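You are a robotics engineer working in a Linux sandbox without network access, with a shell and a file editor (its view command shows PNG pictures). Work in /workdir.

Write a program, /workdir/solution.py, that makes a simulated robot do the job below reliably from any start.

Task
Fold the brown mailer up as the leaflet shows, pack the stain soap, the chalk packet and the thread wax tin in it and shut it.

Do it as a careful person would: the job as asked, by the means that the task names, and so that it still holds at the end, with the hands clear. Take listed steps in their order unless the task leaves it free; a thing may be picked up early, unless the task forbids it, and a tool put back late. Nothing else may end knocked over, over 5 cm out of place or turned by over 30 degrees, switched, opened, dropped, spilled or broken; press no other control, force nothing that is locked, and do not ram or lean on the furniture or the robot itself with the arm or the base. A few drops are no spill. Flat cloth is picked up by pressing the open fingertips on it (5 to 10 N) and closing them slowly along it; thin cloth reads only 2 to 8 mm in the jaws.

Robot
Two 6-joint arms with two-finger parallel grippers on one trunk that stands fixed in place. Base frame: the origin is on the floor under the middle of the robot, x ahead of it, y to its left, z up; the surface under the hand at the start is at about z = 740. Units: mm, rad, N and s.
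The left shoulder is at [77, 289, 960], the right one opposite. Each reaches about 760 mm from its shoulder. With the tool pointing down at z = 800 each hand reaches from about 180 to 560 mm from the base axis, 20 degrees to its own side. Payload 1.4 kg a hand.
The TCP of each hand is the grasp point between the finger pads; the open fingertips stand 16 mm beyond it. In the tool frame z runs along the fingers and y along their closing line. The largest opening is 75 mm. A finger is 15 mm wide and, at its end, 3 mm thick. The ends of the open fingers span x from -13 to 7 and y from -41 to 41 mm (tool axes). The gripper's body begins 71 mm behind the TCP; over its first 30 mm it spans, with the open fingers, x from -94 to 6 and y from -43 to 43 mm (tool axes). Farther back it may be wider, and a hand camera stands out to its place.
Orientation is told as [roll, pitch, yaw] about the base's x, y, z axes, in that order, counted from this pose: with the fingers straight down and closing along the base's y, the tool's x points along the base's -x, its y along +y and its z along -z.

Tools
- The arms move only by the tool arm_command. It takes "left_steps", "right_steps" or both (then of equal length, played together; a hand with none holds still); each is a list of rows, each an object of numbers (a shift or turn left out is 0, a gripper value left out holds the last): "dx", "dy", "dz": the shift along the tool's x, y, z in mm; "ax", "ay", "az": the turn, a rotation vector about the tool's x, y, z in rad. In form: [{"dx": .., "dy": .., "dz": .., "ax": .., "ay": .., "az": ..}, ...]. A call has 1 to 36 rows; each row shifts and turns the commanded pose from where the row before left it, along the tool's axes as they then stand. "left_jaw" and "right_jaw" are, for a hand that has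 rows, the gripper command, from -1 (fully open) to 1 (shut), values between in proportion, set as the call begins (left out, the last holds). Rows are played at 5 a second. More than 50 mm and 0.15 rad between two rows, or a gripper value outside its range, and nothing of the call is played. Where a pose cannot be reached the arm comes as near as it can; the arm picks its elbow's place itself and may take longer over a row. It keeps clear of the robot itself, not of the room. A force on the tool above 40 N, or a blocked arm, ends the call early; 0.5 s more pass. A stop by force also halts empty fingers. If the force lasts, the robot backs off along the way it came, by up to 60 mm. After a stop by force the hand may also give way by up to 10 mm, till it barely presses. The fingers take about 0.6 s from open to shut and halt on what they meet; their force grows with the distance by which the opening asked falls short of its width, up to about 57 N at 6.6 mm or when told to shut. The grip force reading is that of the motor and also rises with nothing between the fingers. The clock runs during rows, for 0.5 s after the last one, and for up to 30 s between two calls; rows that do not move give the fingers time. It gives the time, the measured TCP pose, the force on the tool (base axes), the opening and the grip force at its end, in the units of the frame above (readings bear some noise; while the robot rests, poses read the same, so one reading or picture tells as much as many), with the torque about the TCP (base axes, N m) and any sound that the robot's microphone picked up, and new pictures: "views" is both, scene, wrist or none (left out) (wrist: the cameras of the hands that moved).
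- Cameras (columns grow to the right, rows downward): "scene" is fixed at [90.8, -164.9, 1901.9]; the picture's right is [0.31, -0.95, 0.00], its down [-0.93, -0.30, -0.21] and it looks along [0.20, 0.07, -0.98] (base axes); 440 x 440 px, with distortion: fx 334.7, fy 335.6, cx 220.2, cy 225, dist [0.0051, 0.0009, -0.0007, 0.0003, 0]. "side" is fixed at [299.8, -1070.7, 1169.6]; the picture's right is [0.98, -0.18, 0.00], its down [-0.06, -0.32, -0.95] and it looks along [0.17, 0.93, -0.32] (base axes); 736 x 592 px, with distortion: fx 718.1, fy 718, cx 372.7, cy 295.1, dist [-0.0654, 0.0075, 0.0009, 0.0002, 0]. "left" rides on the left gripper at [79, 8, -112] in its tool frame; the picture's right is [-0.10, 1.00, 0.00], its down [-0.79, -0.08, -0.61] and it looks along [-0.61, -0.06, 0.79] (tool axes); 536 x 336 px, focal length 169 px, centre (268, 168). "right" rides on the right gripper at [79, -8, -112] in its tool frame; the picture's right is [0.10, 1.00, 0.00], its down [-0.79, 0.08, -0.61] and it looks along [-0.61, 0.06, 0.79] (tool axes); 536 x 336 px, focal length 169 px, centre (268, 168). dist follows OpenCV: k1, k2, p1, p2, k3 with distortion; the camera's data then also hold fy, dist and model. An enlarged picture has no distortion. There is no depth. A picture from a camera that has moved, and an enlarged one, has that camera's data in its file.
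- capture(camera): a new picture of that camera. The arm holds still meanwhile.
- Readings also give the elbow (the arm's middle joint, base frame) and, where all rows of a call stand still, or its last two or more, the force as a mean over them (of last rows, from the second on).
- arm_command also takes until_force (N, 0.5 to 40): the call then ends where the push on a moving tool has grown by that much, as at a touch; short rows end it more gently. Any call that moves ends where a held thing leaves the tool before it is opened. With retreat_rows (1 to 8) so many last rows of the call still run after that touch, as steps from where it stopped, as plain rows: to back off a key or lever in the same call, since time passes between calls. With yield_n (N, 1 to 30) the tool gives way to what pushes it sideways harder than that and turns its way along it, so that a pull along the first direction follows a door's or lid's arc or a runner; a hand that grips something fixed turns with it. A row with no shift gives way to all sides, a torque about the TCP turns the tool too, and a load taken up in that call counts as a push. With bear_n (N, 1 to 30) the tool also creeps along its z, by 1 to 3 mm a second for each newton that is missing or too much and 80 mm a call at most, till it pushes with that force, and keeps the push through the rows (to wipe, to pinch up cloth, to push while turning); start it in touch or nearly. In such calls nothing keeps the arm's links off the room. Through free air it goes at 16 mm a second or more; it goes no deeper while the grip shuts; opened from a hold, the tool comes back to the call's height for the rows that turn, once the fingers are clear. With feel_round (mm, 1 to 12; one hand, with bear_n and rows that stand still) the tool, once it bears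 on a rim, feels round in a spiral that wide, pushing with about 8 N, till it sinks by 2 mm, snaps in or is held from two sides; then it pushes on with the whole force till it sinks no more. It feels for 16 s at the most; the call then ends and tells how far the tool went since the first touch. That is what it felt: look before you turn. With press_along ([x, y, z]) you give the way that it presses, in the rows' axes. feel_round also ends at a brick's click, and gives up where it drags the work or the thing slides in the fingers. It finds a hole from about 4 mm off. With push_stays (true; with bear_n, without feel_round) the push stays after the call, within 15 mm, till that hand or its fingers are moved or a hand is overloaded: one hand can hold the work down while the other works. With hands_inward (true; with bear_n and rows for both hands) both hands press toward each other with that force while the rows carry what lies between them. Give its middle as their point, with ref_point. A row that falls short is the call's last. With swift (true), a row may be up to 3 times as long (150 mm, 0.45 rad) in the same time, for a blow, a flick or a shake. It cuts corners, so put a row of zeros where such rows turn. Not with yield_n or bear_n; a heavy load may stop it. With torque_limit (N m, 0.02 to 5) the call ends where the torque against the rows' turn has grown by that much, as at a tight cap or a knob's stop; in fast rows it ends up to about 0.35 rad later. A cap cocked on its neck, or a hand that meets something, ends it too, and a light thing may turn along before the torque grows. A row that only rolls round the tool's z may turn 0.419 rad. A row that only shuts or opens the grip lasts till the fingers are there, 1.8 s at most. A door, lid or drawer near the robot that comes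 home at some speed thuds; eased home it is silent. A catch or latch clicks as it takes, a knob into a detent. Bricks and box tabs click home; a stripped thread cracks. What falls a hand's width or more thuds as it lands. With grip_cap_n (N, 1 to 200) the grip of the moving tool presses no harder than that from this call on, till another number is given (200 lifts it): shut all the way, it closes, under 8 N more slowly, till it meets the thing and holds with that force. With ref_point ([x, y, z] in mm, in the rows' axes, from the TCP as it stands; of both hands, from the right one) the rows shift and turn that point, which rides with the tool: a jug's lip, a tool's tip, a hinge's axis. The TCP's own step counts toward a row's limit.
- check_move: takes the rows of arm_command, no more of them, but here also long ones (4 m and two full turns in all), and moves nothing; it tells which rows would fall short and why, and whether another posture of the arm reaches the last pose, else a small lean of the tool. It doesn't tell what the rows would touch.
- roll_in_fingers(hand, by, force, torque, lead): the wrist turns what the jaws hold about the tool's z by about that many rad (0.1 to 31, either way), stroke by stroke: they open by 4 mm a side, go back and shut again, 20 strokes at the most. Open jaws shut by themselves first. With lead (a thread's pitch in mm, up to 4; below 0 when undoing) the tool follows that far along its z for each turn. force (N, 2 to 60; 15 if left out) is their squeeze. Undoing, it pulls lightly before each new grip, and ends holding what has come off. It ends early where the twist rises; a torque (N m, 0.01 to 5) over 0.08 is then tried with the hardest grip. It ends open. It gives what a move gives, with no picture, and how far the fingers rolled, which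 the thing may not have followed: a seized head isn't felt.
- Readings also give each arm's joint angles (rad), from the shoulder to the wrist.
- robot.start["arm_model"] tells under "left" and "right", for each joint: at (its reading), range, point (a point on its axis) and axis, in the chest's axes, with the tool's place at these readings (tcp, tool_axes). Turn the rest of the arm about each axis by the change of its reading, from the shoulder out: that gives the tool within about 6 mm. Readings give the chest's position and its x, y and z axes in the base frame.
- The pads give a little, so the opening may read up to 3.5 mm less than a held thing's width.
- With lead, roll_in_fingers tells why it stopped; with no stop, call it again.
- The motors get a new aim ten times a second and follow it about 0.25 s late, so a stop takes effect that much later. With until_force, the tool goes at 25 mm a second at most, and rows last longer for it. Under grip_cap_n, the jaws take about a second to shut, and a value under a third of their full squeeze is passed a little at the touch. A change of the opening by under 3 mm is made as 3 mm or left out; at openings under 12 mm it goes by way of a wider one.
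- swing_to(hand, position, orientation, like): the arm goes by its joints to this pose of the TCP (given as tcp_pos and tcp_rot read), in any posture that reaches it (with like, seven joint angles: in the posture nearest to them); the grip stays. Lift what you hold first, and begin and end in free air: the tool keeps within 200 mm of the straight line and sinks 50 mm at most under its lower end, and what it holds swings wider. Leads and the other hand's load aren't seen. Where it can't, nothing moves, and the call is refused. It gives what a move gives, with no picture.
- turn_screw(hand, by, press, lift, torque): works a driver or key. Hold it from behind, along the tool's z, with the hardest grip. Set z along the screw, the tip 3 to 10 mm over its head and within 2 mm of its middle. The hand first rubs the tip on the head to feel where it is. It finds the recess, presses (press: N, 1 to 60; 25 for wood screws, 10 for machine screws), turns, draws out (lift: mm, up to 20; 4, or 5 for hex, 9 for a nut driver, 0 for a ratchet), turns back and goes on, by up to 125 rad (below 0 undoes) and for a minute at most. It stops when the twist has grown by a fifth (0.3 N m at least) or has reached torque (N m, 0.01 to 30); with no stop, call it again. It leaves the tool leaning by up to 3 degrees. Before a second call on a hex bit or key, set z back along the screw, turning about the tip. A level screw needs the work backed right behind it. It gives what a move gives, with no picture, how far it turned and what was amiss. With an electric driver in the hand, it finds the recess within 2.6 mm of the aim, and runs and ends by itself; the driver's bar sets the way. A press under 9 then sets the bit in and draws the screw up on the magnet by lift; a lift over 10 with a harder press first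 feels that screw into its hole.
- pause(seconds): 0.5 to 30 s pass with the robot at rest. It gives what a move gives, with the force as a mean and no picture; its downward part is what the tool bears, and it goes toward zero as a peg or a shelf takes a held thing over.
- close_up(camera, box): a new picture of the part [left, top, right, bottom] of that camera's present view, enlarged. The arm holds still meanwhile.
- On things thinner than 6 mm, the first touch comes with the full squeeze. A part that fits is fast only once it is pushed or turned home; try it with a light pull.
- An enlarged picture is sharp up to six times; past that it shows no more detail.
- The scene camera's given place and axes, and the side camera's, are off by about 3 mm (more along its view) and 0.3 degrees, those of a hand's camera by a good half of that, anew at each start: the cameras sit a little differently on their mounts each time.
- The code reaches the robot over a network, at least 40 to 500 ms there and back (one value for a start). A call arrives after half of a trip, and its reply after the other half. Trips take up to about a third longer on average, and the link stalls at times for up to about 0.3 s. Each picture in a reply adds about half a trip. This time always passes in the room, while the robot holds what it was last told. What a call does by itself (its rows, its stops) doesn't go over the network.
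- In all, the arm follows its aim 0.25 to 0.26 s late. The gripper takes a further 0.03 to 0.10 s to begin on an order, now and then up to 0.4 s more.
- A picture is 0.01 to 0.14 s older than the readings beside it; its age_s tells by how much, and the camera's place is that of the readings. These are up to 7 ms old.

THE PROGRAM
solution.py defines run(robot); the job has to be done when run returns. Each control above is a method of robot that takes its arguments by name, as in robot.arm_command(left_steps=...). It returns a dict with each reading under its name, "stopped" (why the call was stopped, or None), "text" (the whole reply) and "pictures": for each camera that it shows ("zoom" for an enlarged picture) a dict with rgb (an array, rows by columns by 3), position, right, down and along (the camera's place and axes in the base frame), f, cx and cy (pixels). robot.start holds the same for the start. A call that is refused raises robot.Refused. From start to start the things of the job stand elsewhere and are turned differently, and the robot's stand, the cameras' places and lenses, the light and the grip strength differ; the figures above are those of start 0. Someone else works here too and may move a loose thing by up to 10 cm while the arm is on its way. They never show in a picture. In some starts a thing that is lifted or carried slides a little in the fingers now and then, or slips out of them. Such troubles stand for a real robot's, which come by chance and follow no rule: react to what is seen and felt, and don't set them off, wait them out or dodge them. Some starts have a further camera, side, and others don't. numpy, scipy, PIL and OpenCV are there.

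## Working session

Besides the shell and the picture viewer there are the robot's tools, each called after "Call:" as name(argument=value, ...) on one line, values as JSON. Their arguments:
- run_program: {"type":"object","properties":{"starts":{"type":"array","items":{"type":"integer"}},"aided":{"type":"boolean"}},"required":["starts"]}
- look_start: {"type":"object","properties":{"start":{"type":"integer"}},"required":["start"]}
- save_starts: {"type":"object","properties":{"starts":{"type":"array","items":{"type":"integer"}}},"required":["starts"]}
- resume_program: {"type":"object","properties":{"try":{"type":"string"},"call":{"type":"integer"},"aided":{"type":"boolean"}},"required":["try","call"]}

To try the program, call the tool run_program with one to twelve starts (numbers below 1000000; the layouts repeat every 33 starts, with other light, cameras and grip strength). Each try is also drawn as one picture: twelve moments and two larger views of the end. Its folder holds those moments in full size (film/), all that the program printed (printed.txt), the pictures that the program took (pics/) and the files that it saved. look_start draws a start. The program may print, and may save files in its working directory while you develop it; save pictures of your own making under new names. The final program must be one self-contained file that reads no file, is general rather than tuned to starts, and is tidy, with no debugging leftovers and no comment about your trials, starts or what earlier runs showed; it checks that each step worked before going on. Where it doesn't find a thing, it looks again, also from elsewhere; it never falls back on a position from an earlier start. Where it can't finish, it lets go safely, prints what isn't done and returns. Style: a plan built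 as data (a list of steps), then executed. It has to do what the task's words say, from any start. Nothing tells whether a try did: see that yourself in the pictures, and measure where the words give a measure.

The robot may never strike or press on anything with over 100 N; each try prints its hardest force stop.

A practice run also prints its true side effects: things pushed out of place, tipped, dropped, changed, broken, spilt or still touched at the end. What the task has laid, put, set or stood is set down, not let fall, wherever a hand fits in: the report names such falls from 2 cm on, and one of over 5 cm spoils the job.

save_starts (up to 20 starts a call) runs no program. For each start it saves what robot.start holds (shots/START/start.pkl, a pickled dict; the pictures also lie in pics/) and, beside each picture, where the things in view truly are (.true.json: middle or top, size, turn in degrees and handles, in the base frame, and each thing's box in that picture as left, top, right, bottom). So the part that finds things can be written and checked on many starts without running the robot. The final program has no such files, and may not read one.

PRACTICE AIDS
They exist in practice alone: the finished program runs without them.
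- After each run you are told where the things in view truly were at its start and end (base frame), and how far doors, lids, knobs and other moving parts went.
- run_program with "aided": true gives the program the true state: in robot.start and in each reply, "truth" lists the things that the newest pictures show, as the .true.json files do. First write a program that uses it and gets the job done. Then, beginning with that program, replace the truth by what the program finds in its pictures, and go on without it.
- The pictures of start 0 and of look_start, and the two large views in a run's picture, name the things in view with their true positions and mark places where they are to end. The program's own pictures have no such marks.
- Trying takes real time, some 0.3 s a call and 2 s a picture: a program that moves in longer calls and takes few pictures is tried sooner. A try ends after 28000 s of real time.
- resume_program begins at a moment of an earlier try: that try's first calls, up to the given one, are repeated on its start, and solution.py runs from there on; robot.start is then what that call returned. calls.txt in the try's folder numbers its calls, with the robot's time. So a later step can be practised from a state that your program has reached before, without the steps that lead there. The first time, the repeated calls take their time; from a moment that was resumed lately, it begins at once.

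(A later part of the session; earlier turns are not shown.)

View /workdir/v/a.png

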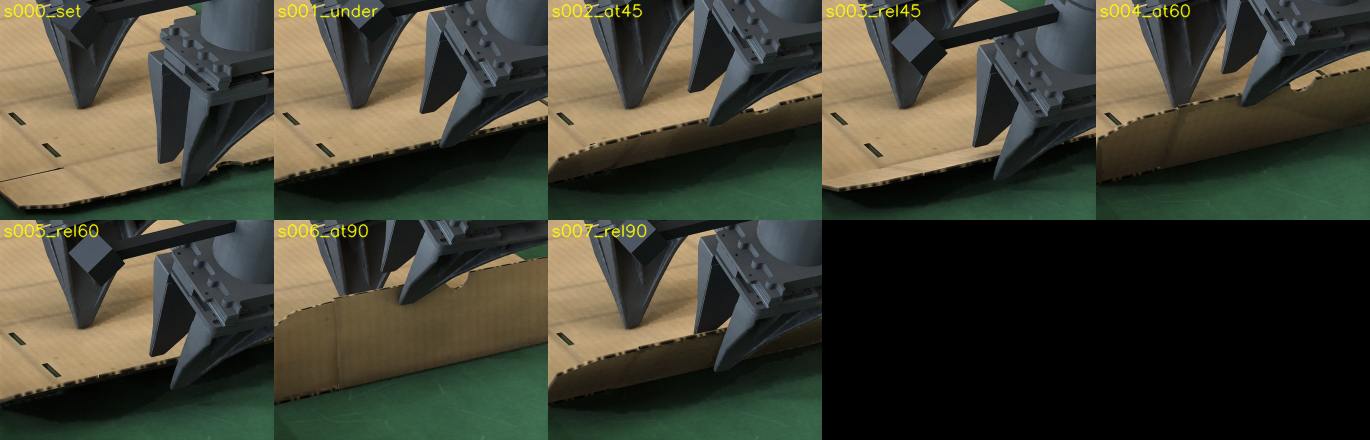

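```bash
cd /workdir && ls && wc -l src/*.py exp/*.py tools/*.py && cat src/10_base.py src/20_mailer.py
```

```text
build.py
exp
last.sh
mont.py
pics
runs
shots
solution.py
src
start0
tools
v
   80 src/10_base.py
   79 src/20_mailer.py
  125 src/30_vision.py
  258 src/40_arm.py
   51 src/50_job.py
   78 exp/dev.py
   21 exp/e1.py
   24 exp/e2.py
   14 exp/e3.py
   16 exp/e4.py
   47 exp/e5.py
   16 exp/e6.py
   39 exp/e7.py
   53 exp/e8.py
   74 exp/lib0.py
   59 exp/vis0.py
   23 tools/fitcol.py
   40 tools/fitcol2.py
    5 tools/off.py
 1102 total
import cv2
import numpy as np
from scipy.optimize import least_squares

TABLE = 740.0
HANDS = ("left", "right")
X, Y, Z = np.eye(3)


class Failed(Exception):
    """A step could not be done."""


# ---------------------------------------------------------------- geometry

def vec(*v):
    return np.array(v, float)


def unit(v):
    return np.asarray(v, float) / np.linalg.norm(v)


def rot(v):
    """Rotation matrix of a rotation vector."""
    return cv2.Rodrigues(np.asarray(v, float))[0]


def rotvec(m):
    v = vec(m[2, 1] - m[1, 2], m[0, 2] - m[2, 0], m[1, 0] - m[0, 1]) / 2
    s, c = np.linalg.norm(v), (np.trace(m) - 1) / 2
    if c < -0.99:
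        return cv2.Rodrigues(m)[0].ravel()
    return v if s < 1e-9 else v / s * np.arctan2(s, c)


def turn(axis, degrees):
    return rot(np.asarray(axis, float) * np.radians(degrees))


def wrap(degrees):
    return (degrees + 180) % 360 - 180


class Pose:
    """A rigid placement: position p and rotation r."""

    def __init__(self, p=(0, 0, 0), r=np.eye(3)):
        self.p, self.r = np.array(p, float), np.array(r, float)

    def __mul__(self, other):
        return Pose(self.p + self.r @ other.p, self.r @ other.r)

    def __call__(self, points):
        return np.asarray(points, float) @ self.r.T + self.p

    def inverse(self):
        return Pose(-self.r.T @ self.p, self.r.T)

    def shifted(self, by):
        return Pose(self.p + by, self.r)

    def nudged(self, twist):
        return Pose(self.p + twist[:3], rot(twist[3:]) @ self.r)

    def twist_to(self, other):
        return np.r_[other.p - self.p, rotvec(other.r @ self.r.T)]

    @property
    def yaw(self):
        return np.degrees(np.arctan2(self.r[1, 0], self.r[0, 0]))


def hinge(point, axis, degrees):
    r = turn(axis, degrees)
    return Pose(point - r @ point, r)


def on_table(x, y, yaw):
    return Pose((x, y, TABLE), turn(Z, yaw))


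# ---------------------------------------------------------------- the mailer
# Its frame lies on the table under the middle of the floor panel: x runs to
# the right side wall, y to the back wall. Outlines are those of the flat blank.

CARD = 3.0


def _mirrored(outline):
    return [(-x, y) for x, y in outline[::-1]]


def _panels():
    """name -> (parent, point on the crease, axis of folding up, outline)"""
    front = [(0, -119.6), (5.5, -121), (9.7, -125.3), (11, -130.5), (100.2, -130.5), (100.2, -61.5)]
    tuck = [(87.4, 250), (87.4, 291.5), (85.8, 299.6), (80.6, 307), (73.8, 311.4), (65.7, 313)]
    ear = [(100.2, 64.9), (153.5, 64.9), (157.4, 68.7), (157.4, 112.7), (132, 126.5), (100.2, 128.3)]
    panels = {
        "floor": (None, None, None, [(103.3, -61.5), (103.3, 61.5), (-103.3, 61.5), (-103.3, -61.5)]),
        "front": ("floor", (0, -61.5), -X, front + _mirrored(front[1:])),
        "back": ("floor", (0, 61.5), X, [(100.2, 61.5), (100.2, 130.6), (-100.2, 130.6), (-100.2, 61.5)]),
        "lid": ("back", (0, 130.6), X, [(92.6, 130.6), (92.6, 250), (-92.6, 250), (-92.6, 130.6)]),
        "tuck": ("lid", (0, 250), X, tuck + _mirrored(tuck)),
    }
    sided = {
        "front ear": ("front", 100, [(x, -y) for x, y in ear[::-1]]),
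        "back ear": ("back", 100, ear),
        "wing": ("lid", 92.3, [(92.6, 133.7), (101, 134.8), (111, 138.3), (121, 145), (133, 157),
                               (143, 169.4), (151.9, 183.8), (151.9, 222.4), (92.6, 243.8)]),
        "outer": ("floor", 103.3, [(103.3, -62.8), (172.4, -62.8), (172.4, 62.8), (103.3, 62.8)]),
        "top": ("{} outer", 172.4, [(172.4, -59), (179.2, -58.8), (179.2, 58.8), (172.4, 59)]),
        "inner": ("{} top", 179.2, [(179.2, -58.8), (246, -55.7), (246, -44.3), (249, -42), (249, -22.5),
                                    (246, -20.2), (246, 20.2), (249, 22.5), (249, 42), (246, 44.3),
                                    (246, 55.7), (179.2, 58.8)]),
    }
    for side, sign in (("left", -1), ("right", 1)):
        for name, (parent, x, outline) in sided.items():
            panels[f"{side} {name}"] = (parent.format(side), (sign * x, 0), -sign * Y,
                                        outline if sign > 0 else _mirrored(outline))
    return panels


PANELS = _panels()


def panel_poses(base, angles):
    """Where each panel's part of the flat blank lies with the creases at these angles."""
    poses = {"floor": base}
    for name, (parent, point, axis, _) in PANELS.items():
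        if parent:
            poses[name] = poses[parent] * hinge(vec(*point, CARD / 2), axis, angles.get(name, 0))
    return poses


def rim_samples(outline, spacing):
    """Points along a counter-clockwise outline, with their outward normals."""
    points, normals = [], []
    for a, b in zip(outline, outline[1:] + outline[:1]):
        a, b = vec(*a, 0), vec(*b, 0)
        length = np.linalg.norm(b - a)
        if length > 6:
            n = max(1, int(length / spacing))
            along = (b - a) / length
            points += [a + along * (1.5 + (length - 3) * (i + 0.5) / n) for i in range(n)]
            normals += [np.cross(along, Z)] * n
    return np.array(points).reshape(-1, 3), np.array(normals).reshape(-1, 3)


def _blank_rim():
    polygons = [np.array(p[3], np.float32) for p in PANELS.values()]
    samples = [rim_samples(p[3], 4) for p in PANELS.values()]
    points, normals = (np.concatenate(s) for s in zip(*samples))
    free = [all(cv2.pointPolygonTest(g, tuple(p[:2]), False) < 0 for g in polygons)
            for p in points + 5 * normals]
    return points[free] + CARD * Z, normals[free]


BLANK_RIM = _blank_rim()
```

```bash
cd /workdir && cat src/30_vision.py src/40_arm.py
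```

```text
# ---------------------------------------------------------------- pictures

class View:
    """A picture with its camera."""

    def __init__(self, picture, pose=None):
        self.rgb = picture["rgb"]
        self.focal = vec(picture["f"], picture.get("fy", picture["f"]))
        self.centre = vec(picture["cx"], picture["cy"]) - 0.5
        self.dist = picture.get("dist")
        u, _, v = np.linalg.svd(np.array([picture[k] for k in ("right", "down", "along")], float).T)
        self.pose = pose or Pose(picture["position"], u @ v)
        self.smooth = cv2.GaussianBlur(self.rgb.astype(np.float32), (0, 0), 0.7)

    def project(self, points, pose=None):
        d = (pose or self.pose).inverse()(points)
        xy = d[..., :2] / np.maximum(d[..., 2:], 1)
        if self.dist is not None:
            k1, k2, p1, p2, k3 = self.dist
            x, y = xy[..., 0], xy[..., 1]
            r2 = np.minimum(x * x + y * y, 2)
            k = 1 + k1 * r2 + k2 * r2 ** 2 + k3 * r2 ** 3
            xy = np.stack([x * k + 2 * p1 * x * y + p2 * (r2 + 2 * x * x),
                           y * k + p1 * (r2 + 2 * y * y) + 2 * p2 * x * y], -1)
        return xy * self.focal + self.centre

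    def inside(self, uv, margin=4):
        h, w = self.rgb.shape[:2]
        return ((uv > margin) & (uv < vec(w, h) - 1 - margin)).all(-1)

    def sample(self, uv, image=None):
        uv = uv.astype(np.float32)
        return cv2.remap(self.smooth if image is None else image, uv[..., 0], uv[..., 1], cv2.INTER_LINEAR)


def chroma(rgb):
    """Log ratios of red and of blue to green."""
    logs = np.log(rgb + 4.0)
    return logs[..., 0] - logs[..., 1], logs[..., 2] - logs[..., 1]


def is_card(rgb):
    red, blue = chroma(rgb)
    return (red > -0.03) & (red < 0.36) & (blue < -0.12) & (blue > -0.6) & (rgb[..., 1] > 28)


def is_cloth(rgb):
    red, blue = chroma(rgb)
    return (red < -0.25) & (blue < -0.1) & (red < blue)


class TableMap:
    """A picture laid out on a level plane; rows run along x and columns along y."""

    def __init__(self, view, height, cell, low=(60, -760), high=(1000, 760)):
        self.cell, self.low = cell, vec(*low)
        xs, ys = np.meshgrid(*(np.arange(a, b, cell) for a, b in zip(low, high)), indexing="ij")
        self.points = np.stack([xs, ys, np.full_like(xs, height)], -1).astype(float)
        uv = view.project(self.points)
        self.rgb, self.seen = view.sample(uv), view.inside(uv, 1)

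    def cells(self, points):
        """(column, row) of points."""
        return ((np.asarray(points)[..., :2] - self.low) / self.cell)[..., ::-1]


def search_blank(view):
    """The rough pose of the flat blank, and the share of it that is seen as card."""
    plan = TableMap(view, TABLE + CARD, 5.0)
    card = is_card(plan.rgb) & plan.seen
    evidence = np.pad(card - 1.0 * (is_cloth(plan.rgb) & plan.seen), 75).astype(np.float32)
    best = (-np.inf, None, 0)
    for yaw in range(0, 360, 4):
        shape = np.zeros((151, 151), np.uint8)
        for panel in PANELS.values():
            corners = np.array(panel[3]) @ turn(Z, yaw)[:2, :2].T / plan.cell + 75
            cv2.fillPoly(shape, [np.round(corners[:, ::-1] * 16).astype(np.int32)], 1, shift=4)
        template = 2.0 * shape - cv2.dilate(shape, np.ones((9, 9), np.uint8))
        _, score, _, (col, row) = cv2.minMaxLoc(cv2.matchTemplate(evidence, template.astype(np.float32), cv2.TM_CCORR))
        if score > best[0]:
            share = (evidence[row:row + 151, col:col + 151][shape > 0] > 0).mean()
            best = (score, on_table(*plan.points[row, col, :2], yaw), share)
    return best[1:]


def image_normals(view, points, normals, tangents):
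    uv = view.project(points)
    t = view.project(points + tangents) - uv
    n = np.stack([-t[:, 1], t[:, 0]], 1) / (np.linalg.norm(t, axis=1)[:, None] + 1e-9)
    return uv, n * np.sign(((view.project(points + normals) - uv) * n).sum(1))[:, None]


def peak_offsets(strength, steps):
    """Place and height of each row's peak."""
    i = np.clip(strength.argmax(1), 1, strength.shape[1] - 2)
    a, b, c = (strength[np.arange(len(i)), i + k] for k in (-1, 0, 1))
    return steps[i] + (steps[1] - steps[0]) * np.clip(0.5 * (a - c) / np.minimum(a - 2 * b + c, -1e-3), -1, 1), b


def fit_to_blank(view, blank, reach, spread=(15, 0.1)):
    """Move the view's camera till the flat blank's rim lies on its picture.

    Returns the number of rim points that agree and the information matrix of the camera's pose.
    """
    points, normals = blank(BLANK_RIM[0]), BLANK_RIM[1] @ blank.r.T
    start, scale = view.pose, np.repeat(spread, 3)
    for span in [r for r in (25, 18, 12, 8, 5, 3, 2, 2) if r <= reach]:
        uv, n = image_normals(view, points, normals, np.cross(normals, Z))
        steps = np.arange(-span - 3, span + 3.01, 0.5)
        profile = view.sample(uv[:, None] + steps[None, :, None] * n[:, None])
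        border = is_card(profile[:, :-12]) & is_cloth(profile[:, 12:])
        offset, height = peak_offsets((profile[:, 5:-7, 0] - profile[:, 7:-5, 0]) * border, steps[6:-6])
        ok = (height > 5) & view.inside(uv) & (view.pose.inverse()(points)[:, 2] > 20)
        found = (uv + offset[:, None] * n)[ok]

        def misses(twist):
            pose = view.pose.nudged(twist)
            return np.r_[((view.project(points[ok], pose) - found) * n[ok]).sum(1), start.twist_to(pose) / scale]

        fit = least_squares(misses, np.zeros(6), loss="cauchy", f_scale=max(0.4, span / 5),
                            x_scale=np.repeat((300, 1), 3))
        view.pose = view.pose.nudged(fit.x)
    return int((np.abs(fit.fun[:-6]) < 0.6).sum()), fit.jac.T @ fit.jac


# ---------------------------------------------------------------- the arms

TIP = Pose((0, 0, 16))
DOWN = np.diag([-1.0, 1.0, -1.0])
JOINTS = [0, 1, 3, 4, 5, 6]


class Arm:
    """One arm's kinematics, its calibration and what it was last told.

    Poses are those of the point between the fingertips.
    """

    PLAY = np.radians([0.23, 0.07, 0.03, 0.05, 0.09, 0.07])
    SAG = np.radians([0, 0.04, 0.05, 0.6, 1.05, 0])
    STIFFNESS = vec(80, 80, 80, 10, 10, 10)
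    BIAS = np.radians([0, -0.4, -0.1, -0.2, 0, 0])
    # joint zeros, base shift, base tilt, camera shift, camera turn, extra sag
    SPREAD = np.r_[0.02, 0.02, 0.02, 0.04, 0.04, 0.04, 12, 8, 5, 0.01, 0.025, [1.7] * 3, [0.004] * 3, 0.001, 0.005]

    def __init__(self, name, start):
        self.name = name
        model = start["arm_model"][name]
        self.zero = np.array(model["at"])[JOINTS]
        self.low, self.high = np.array(model["range"])[JOINTS].T
        chest = Pose(start["chest position"], np.array(start["chest axes"]).T)
        self.points = chest(np.array(model["point"])[JOINTS])
        self.axes = np.array([unit(chest.r @ a) for a in np.array(model["axis"])[JOINTS]])
        u, _, v = np.linalg.svd(np.array(model["tool_axes"]).T)
        self.home = chest * Pose(model["tcp"], u @ v) * TIP
        self.errors = np.zeros(len(self.SPREAD))
        self.sightings = []
        self.read(start)
        self.mount = self.nominal(self.q).inverse() * View(start["pictures"][name]).pose
        self.aim, self.sent = self.q.copy(), self.q.copy()
        self.way, self.trim = np.zeros(6), np.zeros(6)
        self.goal, self.push = self.pose(), np.zeros(3)

    def read(self, reply):
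        self.q = np.array(reply[self.name + "_joint angles"])[JOINTS]
        self.width = reply[self.name + "_grip_width"]
        self.force = np.array(reply[self.name + "_wrist_force"])

    def chain(self, q):
        """The tip's pose, and the joints' points and axes."""
        p, r, points, axes = np.zeros(3), np.eye(3), [], []
        for point, axis, angle in zip(self.points, self.axes, q - self.zero):
            o, a = p + r @ point, r @ axis
            step = rot(a * angle)
            p, r = o + step @ (p - o), step @ r
            points.append(o)
            axes.append(a)
        return Pose(p, r) * self.home, np.array(points), np.array(axes)

    def nominal(self, q):
        return self.chain(q)[0]

    def weight(self, q):
        """The torque of the arm's own weight on each joint."""
        tip, points, axes = self.chain(q)
        masses = np.array([(points[1] + points[2]) / 2, (points[2] + points[3]) / 2, points[4], tip((-40, 0, -126))])
        carried = np.array([[0, 0, 0, 0], [1.2, 1, 0.7, 0.8], [0, 1, 0.7, 0.8], [0, 0, 0.7, 0.8],
                            [0, 0, 0, 0.8], [0, 0, 0, 0.8]])
        levers = carried @ masses - carried.sum(1)[:, None] * points
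        return -0.00981 * (levers[:, 1] * axes[:, 0] - levers[:, 0] * axes[:, 1])

    def true(self, q, play=0, errors=None, weight=None):
        """Where the tip really is at these readings."""
        e = self.errors if errors is None else errors
        weight = self.weight(q) if weight is None else weight
        sag = (self.SAG + vec(0, e[17], 0, e[18], 0, 0)) * weight
        tip = self.nominal(q + e[:6] + sag - self.PLAY * play)
        tilt = rot(vec(e[9], e[10], 0))
        return Pose(self.points[0] + e[6:9] + tilt @ (tip.p - self.points[0]), tilt @ tip.r)

    def play(self):
        return np.clip((self.sent - self.q) / vec(0.004, 0.01, 0.01, 0.01, 0.01, 0.01), -1, 1)

    def strain(self):
        """The torque that each joint surely puts on the world, beyond its friction."""
        lag, drag = self.sent - self.q - self.BIAS, self.drag(self.q)
        return self.STIFFNESS * (lag - np.clip(lag, -drag, drag))

    def pose(self):
        return self.true(self.q, self.play(), weight=self.weight(self.q) - self.strain())

    def torques(self, q, push):
        return self.jacobian(q)[:3].T @ push / 1000

    def felt(self):
        """The force that the tip puts on the world; its part across the fingers is the surer one."""
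        trust = 1 / (self.STIFFNESS * self.drag(self.q))
        lever = self.jacobian(self.q)[:3].T / 1000
        torque = self.STIFFNESS * (self.sent - self.q - self.BIAS - self.drag(self.q) * self.way)
        return np.linalg.lstsq(lever * trust[:, None], torque * trust, rcond=None)[0]

    def lens(self, errors=None):
        e = self.errors if errors is None else errors
        return self.mount.nudged(e[11:17])

    def jacobian(self, q):
        tip, points, axes = self.chain(q)
        return np.vstack([np.cross(axes, tip.p - points).T, axes.T])

    def solve(self, pose, q, push=np.zeros(3), margin=0.07):
        """The readings near q at which the tip is at this pose, or None."""
        for _ in range(25):
            miss = self.true(q, weight=self.weight(q) - self.torques(q, push)).twist_to(pose)
            if np.abs(miss[:3]).max() < 0.05 and np.abs(miss[3:]).max() < 3e-4:
                return q if (q > self.low + margin).all() and (q < self.high - margin).all() and q[2] > 0.5 else None
            step = np.linalg.lstsq(self.jacobian(q), miss, rcond=None)[0]
            q = q + step * min(1, 0.4 / np.abs(step).max())
        return None

    def drag(self, q):
        """By how much each joint trails its command for friction."""
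        return np.radians([0.25, np.clip(0.175 * self.weight(q)[1] - 0.3, 0.5, 2), 0.9, 0.8, 0.85, 0.85])

    def command(self):
        """The joint command that brings the arm to rest at its aim."""
        spring = self.torques(self.aim, self.push) / self.STIFFNESS
        return self.aim + self.drag(self.aim) * self.way + self.trim + self.BIAS + spring

    def learn(self, lens, information):
        """Refit the calibration with one more measured pose of the hand's camera."""
        spread = 0.3 * np.linalg.inv(information) + np.diag(np.repeat((0.5, 0.0015), 3) ** 2)
        self.sightings.append((self.q, self.play(), self.weight(self.q), lens,
                               np.linalg.cholesky(np.linalg.inv(spread)).T))

        def misses(scaled):
            e = scaled * self.SPREAD
            return np.concatenate([scaled] + [w @ (self.true(q, play, e, weight) * self.lens(e)).twist_to(seen)
                                              for q, play, weight, seen, w in self.sightings])

        fit = least_squares(misses, self.errors / self.SPREAD, loss="soft_l1", f_scale=2, max_nfev=12)
        self.errors = fit.x * self.SPREAD
        self.goal = self.true(self.aim)


def between(start, waypoints, step, angle):
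    """Poses from start through the waypoints, at most step mm and angle rad apart."""
    poses = []
    for goal in waypoints:
        twist = start.twist_to(goal)
        n = max(1, int(np.ceil(max(np.linalg.norm(twist[:3]) / step, np.linalg.norm(twist[3:]) / angle) - 1e-6)))
        poses += [start.nudged(twist * (i + 1) / n) for i in range(n)]
        start = goal
    return poses


class Body:
    """Moves the two arms and takes pictures."""

    def __init__(self, robot):
        self.robot, self.reply = robot, robot.start
        self.arms = {h: Arm(h, robot.start) for h in HANDS}
        self.scene = View(robot.start["pictures"]["scene"])
        self.overhead = self.scene.pose

    def take(self, reply):
        self.reply = reply
        for arm in self.arms.values():
            arm.read(reply)

    def play(self, commands, jaws=None, rest=0, **options):
        """Send joint commands, one list for each hand that moves, as rows."""
        n = max(len(c) for c in commands.values()) + rest
        tracks = {h: [self.arms[h].nominal(q) * TIP.inverse() for q in [self.arms[h].sent] + c + c[-1:] * (n - len(c))]
                  for h, c in commands.items()}
        rows = {h: [] for h in commands}
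        for i in range(n):
            parts = max(len(between(t[i], [t[i + 1]], 48, 0.145)) for t in tracks.values())
            for h, t in tracks.items():
                poses = [t[i].nudged(t[i].twist_to(t[i + 1]) * k / parts) for k in range(parts + 1)]
                for a, b in zip(poses, poses[1:]):
                    step = a.inverse() * b
                    rows[h].append(dict(zip(("dx", "dy", "dz", "ax", "ay", "az"),
                                            np.r_[step.p, rotvec(step.r)].tolist())))
        for h, opening in (jaws or {}).items():
            options[h + "_jaw"] = float(np.clip(1 - opening / 37.5, -1, 1))
        for i in range(0, max(map(len, rows.values())), 36):
            self.take(self.robot.arm_command(**{h + "_steps": r[i:i + 36] for h, r in rows.items()}, **options))
            if self.reply["stopped"] or any("as far as" in key for key in self.reply):
                for h in commands:
                    arm = self.arms[h]
                    arm.sent, arm.aim, arm.way = arm.q.copy(), arm.q.copy(), np.zeros(6)
                    arm.goal, arm.push = arm.pose(), np.zeros(3)
                raise Failed(f"the arm was stopped: {self.reply['stopped'] or [k + str(v) for k, v in self.reply.items() if 'as far as' in k]}")
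        for h, c in commands.items():
            self.arms[h].sent = c[-1]

    def move(self, ways, step=25, angle=0.1, **options):
        """Take each hand through its waypoints: poses, or poses with the force that the tip is to put on the world."""
        plans = {}
        for h, waypoints in ways.items():
            arm, plans[h] = self.arms[h], []
            q, pose, push = arm.aim, arm.goal, arm.push
            for waypoint in waypoints:
                goal, force = waypoint if isinstance(waypoint, tuple) else (waypoint, np.zeros(3))
                twist = pose.twist_to(goal)
                n = int(np.ceil(max(np.linalg.norm(twist[:3]) / step, np.linalg.norm(twist[3:]) / angle,
                                    np.linalg.norm(force - push) / 3, 1e-3)))
                for t in np.arange(1, n + 1) / n:
                    q = arm.solve(pose.nudged(twist * t), q, push + (force - push) * t)
                    if q is None:
                        raise Failed(f"the {h} hand cannot reach {goal.p.round()}")
                    plans[h].append((q, pose.nudged(twist * t), push + (force - push) * t))
                pose, push = goal, force
        commands = {h: [] for h in ways}
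        for h, plan in plans.items():
            arm = self.arms[h]
            for q, arm.goal, arm.push in plan:
                arm.way = np.clip(arm.way + (q - arm.aim) / 0.004, -1, 1)
                arm.trim = arm.trim * np.exp(-np.abs(q - arm.aim).max() / 0.3)
                arm.aim = q
                commands[h].append(arm.command())
        self.play(commands, **options)

    def settle(self, hands, within=1.2, tries=4):
        """Correct the commands of free hands till their tips are at their goals."""
        for _ in range(tries):
            commands = {}
            for h in hands:
                arm = self.arms[h]
                miss = arm.pose().twist_to(arm.goal)
                if np.linalg.norm(miss[:3]) > within:
                    lag = np.linalg.solve(arm.jacobian(arm.q), miss)
                    drag = arm.drag(arm.aim)
                    tension = np.clip((arm.sent - arm.q - (arm.command() - arm.aim - drag * arm.way - arm.trim)) / drag, -1, 1)
                    active = np.abs(lag) > 0.0012
                    back = active & (lag * arm.way < 0)
                    arm.way = np.where(active, np.sign(lag) * np.where(back, 0.8, np.maximum(np.abs(arm.way), 0.8)), arm.way)
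                    arm.trim = np.where(back, 0, arm.trim + active * lag)
                    commands[h] = [arm.command()]
            if not commands:
                return
            self.play(commands)

    def grip(self, hand, opening, rest=3, **options):
        self.play({hand: [self.arms[hand].sent]}, {hand: opening}, rest, **options)

    def wrist_view(self, hand):
        arm = self.arms[hand]
        self.seen = self.robot.capture(camera=hand)
        return View(self.seen["pictures"][hand], arm.pose() * arm.lens())

    def scene_view(self, middle=None, size=0):
        """The whole overhead picture, or an enlarged square of that size in mm round a point."""
        if middle is None:
            self.seen = self.robot.capture(camera="scene")
            return View(self.seen["pictures"]["scene"], self.overhead)
        side = min(self.scene.rgb.shape[:2])
        half = int(np.clip(size / 2 * self.scene.focal[0] / self.scene.pose.inverse()(middle)[2], side / 12, side / 2))
        u, v = np.clip(self.scene.project(middle), half, np.array(self.scene.rgb.shape[1::-1]) - half).astype(int).tolist()
        self.seen = self.robot.close_up(camera="scene", box=[u - half, v - half, u + half, v + half])
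        return View(self.seen["pictures"]["zoom"], self.overhead)
```

```bash
cd /workdir && cat src/50_job.py exp/dev.py exp/e8.py build.py last.sh tools/off.py
```

```text
# ---------------------------------------------------------------- the job

def facing(yaw, lean=0, towards=0):
    """A tool orientation: fingers down and turned by yaw, then leant so that the tips lead towards an azimuth."""
    return turn(turn(Z, towards) @ -Y, lean) @ turn(Z, yaw) @ DOWN


def own(hand):
    return 1 if hand == "left" else -1


class Job:
    def __init__(self, robot):
        self.body = Body(robot)
        self.arms = self.body.arms
        self.box = None

    def park(self):
        self.body.move({h: [Pose((250, 400 * own(h), 950), facing(0))] for h in HANDS}, step=40, angle=0.13)

    def find_blank(self):
        rough, share = search_blank(self.body.scene_view())
        view = self.body.scene_view(rough((0, 90, 0)), 640)
        given = view.pose
        fit_to_blank(view, rough, 12)
        seen = given * view.pose.inverse() * rough
        middle = seen((0, 60, 0))
        middle = given.p + (middle - given.p) * (TABLE - given.p[2]) / (middle[2] - given.p[2])
        self.box = on_table(*(middle - turn(Z, seen.yaw) @ vec(0, 60, 0))[:2], seen.yaw)
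        view.pose = given
        agree, _ = fit_to_blank(view, self.box, 5, (4, 0.005))
        self.body.overhead = view.pose

    def calibrate(self):
        views = [(330, 200, 900, 0, 10, -30), (360, 120, 830, -70, 10, -60), (300, 90, 850, -120, 25, -90),
                 (400, 60, 820, 20, 35, 0), (380, 0, 830, -40, 35, -100), (280, 60, 820, 40, 5, 0),
                 (380, 180, 810, -20, 25, -120)]
        for h in HANDS:
            s, arm = own(h), self.arms[h]
            for x, y, z, yaw, lean, towards in views:
                self.body.move({h: [Pose((x, s * y, z), facing(s * yaw, lean, s * towards))]}, step=40, angle=0.13, rest=2)
                view = self.body.wrist_view(h)
                guess = view.pose
                agree, information = fit_to_blank(view, self.box, 25 if len(arm.sightings) < 3 else 12)

                if agree > 50:
                    arm.learn(view.pose, information)

            self.body.move({h: [Pose((250, 400 * s, 950), facing(0))]}, step=40, angle=0.13)

# ---- development harness
import pickle, copy, base64, zlib, traceback
np.set_printoptions(precision=1, suppress=True, linewidth=220)
_LOG=[]; _SNAP=[]
def log(*a):
    open('log.txt','a').write(' '.join(f'{x:.1f}' if isinstance(x,(float,np.floating)) else str(x) for x in a)+'\n')
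class Counted:
    def __init__(s,robot,n=0): s._r=robot; s.n=n; s.start=robot.start; s.Refused=robot.Refused
    def __getattr__(s,name):
        k=name;f=getattr(s._r,k)
        def g(**kw):
            r=f(**kw); s.n+=1
            extra=[f'{k}: {v}' for k,v in r.items() if not any(w in k for w in ('tcp','force','torque','grip_','joint','elbow','chest','time','text','stopped','truth','pictures','taken'))]
            if extra and name!='check_move': log('   note',s.n,extra)
            return r
        return g
SHORT=lambda n:n.replace('brown mailer ','').replace('left ','L').replace('right ','R').replace(' wall','').replace('wall ','').replace('lid wing','wing').replace('front ear','fe').replace('back ear','be').replace(' flap','')
ORDER='front back Lfe Rfe Lbe Rbe Louter Ltop Linner Router Rtop Rinner lid Lwing Rwing tuck'.split()
def truth(job,tag='',cams=('scene',),side=True):
    """log the true angles and keep pictures"""
    b=job.body; T={}
    for cam in cams:
        if cam=='scene': b.scene_view(job.box((0,30,40)),520); r=b.seen
        else: r=b.robot.capture(camera=cam)
        for t in r.get('truth',[]): T[t['name']]=t
        _SNAP.append((tag,list(r['pictures'].values())[0]['rgb']))
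    if side and 'side' in job.sidecam:
        v=View(job.sidecam['side']);m=job.box((0,20,70));u=v.project(m);k=230*v.focal[0]/v.pose.inverse()(m)[2]
        H,W=v.rgb.shape[:2];k=min(k,H/1.6-1);u=np.clip(u,[k,k*.8],[W-k,H-k*.8])
        r=b.robot.close_up(camera='side',box=[int(u[0]-k),int(u[1]-k*.8),int(u[0]+k),int(u[1]+k*.8)])
        for t in r.get('truth',[]): T[t['name']]=t
        _SNAP.append((tag,r['pictures']['zoom']['rgb']))
    for i,(t,im) in enumerate(_SNAP):
        if im is not None: cv2.imwrite(f's{i:03d}_{t.replace(" ","_")}.jpg',im[:,:,::-1]); _SNAP[i]=(t,None)
    A={SHORT(n):t['now'] for n,t in T.items() if 'now' in t}
    m=T.get('brown mailer')
    log(f'[{b.robot.n}] {tag}:',' '.join(f'{k}={A[k]:.0f}' for k in ORDER if k in A and abs(A[k])>.5),'| ?',','.join(k for k in ORDER if k not in A),'|',m and (m['centre'],m['yaw'],m['tilt']))
    return A
def zoom(job,tag,point,size=80,cam='side'):
    b=job.body; v=View(job.sidecam['side']) if cam=='side' else b.scene
    u=v.project(point);k=max(size/2*v.focal[0]/v.pose.inverse()(point)[2],20)
    r=b.robot.close_up(camera=cam,box=[int(u[0]-k),int(u[1]-k*.8),int(u[0]+k),int(u[1]+k*.8)])
    cv2.imwrite(f's{len(_SNAP):03d}_{tag}.jpg',r['pictures']['zoom']['rgb'][:,:,::-1]); _SNAP.append((tag,None))
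    A={SHORT(t['name']):t['now'] for t in r.get('truth',[]) if 'now' in t}
    log(f'[{b.robot.n}] {tag}:',' '.join(f'{k}={A[k]:.0f}' for k in ORDER if k in A and abs(A[k])>.5))
    return A
def where(job,*hands,tag=''):
    for h in hands:
        a=job.arms[h];p=a.pose()
        log('   ',tag,h[0],'tip',job.box.inverse()(p.p),'miss',job.box.r.T@(p.p-a.goal.p),'read',-job.box.r.T@a.force,'felt',job.box.r.T@a.felt(),'w',a.width)
def checkpoint(job,name):
    r=job.body.robot; job.body.robot=None; seen,rep=job.body.seen,job.body.reply; job.body.seen=job.body.reply=None
    def enc(o):
        if isinstance(o,(Job,Body,Arm,Pose,View)) or type(o).__module__==Job.__module__ and hasattr(o,'__dict__'): return ('@obj',type(o).__name__,enc(o.__dict__))
        if isinstance(o,dict): return {k:enc(v) for k,v in o.items()}
        if isinstance(o,(list,tuple)): return type(o)(enc(v) for v in o)
        if isinstance(o,np.ndarray) and o.ndim==3 and o.size>1e5: return ('@zeros',o.shape,str(o.dtype))
        return o
    pickle.dump((r.n,enc(job)),open(f'ck_{name}.pkl','wb')); job.body.robot=r; job.body.seen,job.body.reply=seen,rep
    log(f'checkpoint {name} at call {r.n}')
def restore(robot):
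    def dec(o):
        if isinstance(o,tuple) and len(o)==3 and isinstance(o[0],str) and o[0]=='@obj':
            c=globals()[o[1]];x=c.__new__(c);x.__dict__.update(dec(o[2]));return x
        if isinstance(o,tuple) and len(o)==3 and isinstance(o[0],str) and o[0]=='@zeros': return np.zeros(o[1],o[2])
        if isinstance(o,dict): return {k:dec(v) for k,v in o.items()}
        if isinstance(o,(list,tuple)): return type(o)(dec(v) for v in o)
        return o
    n,e=pickle.loads(zlib.decompress(base64.b64decode(STATE)));job=dec(e);job.body.robot=Counted(robot,n);job.body.seen=None;job.body.reply=robot.start;job.arms=job.body.arms
    for a in job.arms.values(): a.__dict__.setdefault('push',np.zeros(3))
    return job
def run(robot):
    if STATE: job=restore(robot)
    else:
        job=Job(Counted(robot)); job.sidecam={k:v for k,v in robot.start['pictures'].items() if k=='side'}
    try: experiment(job)
    except Exception: log(traceback.format_exc())
def catch(job,h,edge,inward,r,tool,gap=5,down=4,push=5):
    b=job.body;a=job.arms[h]; inv=Pose(-np.array(tool,float))
    now=lambda:a.pose()(tool)
    for attempt in range(2):
        start=Pose(edge-inward*(gap+2*attempt),r)*inv
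        b.move({h:[start.shifted(Z*25),start.shifted(Z*8)]},step=10)
        b.move({h:[start,(start,-Z*down)]},step=3)
        p0=now(); g=(edge-p0)@inward
        goal=Pose(p0+inward*g,r)*inv
        b.move({h:[(Pose(p0,r)*inv,-Z*down+inward*1.5),(goal,-Z*down+inward*push*.6),(goal,-Z*down+inward*push)]},step=2,rest=1)
        p1=now(); log('  land',job.box.inverse()(p0),'catch',job.box.inverse()(p1),'felt',job.box.r.T@a.felt())
        if g>-1 and (p1-edge)@inward<6 and p1[2]-p0[2]<2: return p1
        b.move({h:[Pose(p1+Z*10,r)*inv]})
def experiment(job):
    b=job.body
    if not STATE:
        job.park(); job.find_blank(); log(job.box.p,job.box.yaw); job.calibrate(); checkpoint(job,'cal')
    def P(x,y,z,yaw,lean=0,tow=0,F=(0,0,0)): return Pose(job.box((x,y,z)),facing(yaw,lean,tow)),job.box.r@vec(*F)
    b.grip('left',0)
    b.move({'left':[P(-40,22,90,0,25,-70),P(-40,22,25,0,25,-70)]})
    b.move({'left':[P(-40,22,8,0,25,-70),P(-40,22,4,0,25,-70,F=(0,-3,-25))]},step=5); where(job,'left')
    h='right';a_=job.arms[h]
    b.grip(h,30);tool=vec(0,-15,0);inv=Pose(-tool);X0=-40;yaw=job.box.yaw
    b.move({h:[P(X0,-200,120,0),P(X0,-140,60,0)]})
    def arc(a,rad,off,push=0,up=.5):
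        t=np.radians(a);d=vec(0,-np.cos(t),np.sin(t));n=vec(0,-np.sin(t),-np.cos(t))
        return Pose(job.box(vec(X0,-61.5,z0+1.5)+rad*d+off*n),r)*inv,job.box.r@(-push*d-n*up)
    def tell(tag,size=200):
        q=job.box.inverse()(a_.pose()(tool));f=job.box.r.T@a_.felt();log('   tip',q,f,'M %.2f'%((f[1]*(q[2]-1.5)-f[2]*(q[1]+61.5))/1000))
        return zoom(job,tag,job.box((X0,-130+size*.3,size*.18)),size)
    r=facing(yaw,6,yaw+90);R=70.5;z0=0
    def lift():
        p=catch(job,h,job.box((X0,-130.5,0)),job.box.r@Y,r,tool,push=5,down=4,gap=4)
        b.move({h:[(Pose(job.box((X0,-131,0)),r)*inv,job.box.r@vec(0,9,-4))]})
        b.move({h:[arc(4,R,1.5,9,2),arc(14,R,1.5,9,3),arc(30,R,1.5,7,4)]},step=2)
        b.move({h:[arc(30,R,1.5,0,0),arc(5,R+10,1.5,0)]},step=8);tell('set')
    lift()
    r=facing(yaw,25,yaw+90)
    def under(a,F=4.5,pre=3,s=8):
        t=np.radians(a);d=vec(0,-np.cos(t),np.sin(t));n=vec(0,-np.sin(t),-np.cos(t))
        e=vec(X0,-61.5,1.5)+69*d+1.5*n
        f=job.box.r.T@r[:,2]
        p=e+f*s if a<=65 else e-d*s
        p[2]=max(p[2],0)
        return Pose(job.box(p),r)*inv,job.box.r@(-pre*d-n*F)
    b.move({h:[(Pose(job.box((X0,-138,0)),r)*inv,-Z*2),under(6,0,1),under(8,1.5,5),under(20,4,5),under(35,4.5,3)]},step=3);tell('under')
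    for a in (45,60,90,110,130):
        path=[under(t,4.5,max(0,3-(t-35)/10),8+max(0,min(t,90)-60)/5) for t in np.arange(40+a%10,a+1,10)]
        if a==110: b.move({'left':[P(-40,22,4,0,25,-70),P(-40,22,30,0,25,-70),P(-120,30,30,0,10,-90),P(-120,30,4,0,10,-90),P(-120,30,4,0,10,-90,F=(0,0,-25))]})
        b.move({h:path},step=8); tell(f'at{a}')
        b.move({h:[p[0] for p in path[::-1]]+[under(a/3,0,0)]},step=10); tell(f'rel{a}')
    for i in range(2):
        b.robot.pause(seconds=20);tell('later')
#!/usr/bin/env python3
"""build.py EXPERIMENT [CHECKPOINT.pkl]: assemble a development solution.py"""
import sys,glob,base64,zlib,pickle
src=''.join(open(f).read() for f in sorted(glob.glob('src/[1-8]*.py')))
state=None
if len(sys.argv)>2:
    raw=open(sys.argv[2],'rb').read(); state=base64.b64encode(zlib.compress(raw)).decode()
    print('try',sys.argv[2].split('/')[-2],'call',pickle.loads(raw)[0])
out=src+open('exp/dev.py').read()+f'\nSTATE={state!r}\n'+open(f'exp/{sys.argv[1]}.py').read()
compile(out,'solution.py','exec'); open('solution.py','w').write(out)
#!/bin/bash
# last.sh [cols] [height] [glob]: newest run's log and a montage of its snapshots
cd /workdir; R=${R:-$(ls -dt runs/*/ | head -1)}; echo $R; cut -c1-260 $R/log.txt | tail -${N:-70}
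F=$(ls $R/${3:-s*}.jpg 2>/dev/null); [ -n "$F" ] && python3 mont.py v/a.png ${1:-4} ${2:-330} $F
true
import glob,pickle,sys
exec(''.join(open(f).read() for f in sorted(glob.glob('/workdir/src/[1-8]*.py'))))
np.set_printoptions(precision=1,suppress=True,linewidth=200)
def log(*a): print(*a)
def start(n): return pickle.load(open(f'/workdir/shots/{n}/start.pkl','rb'))
```

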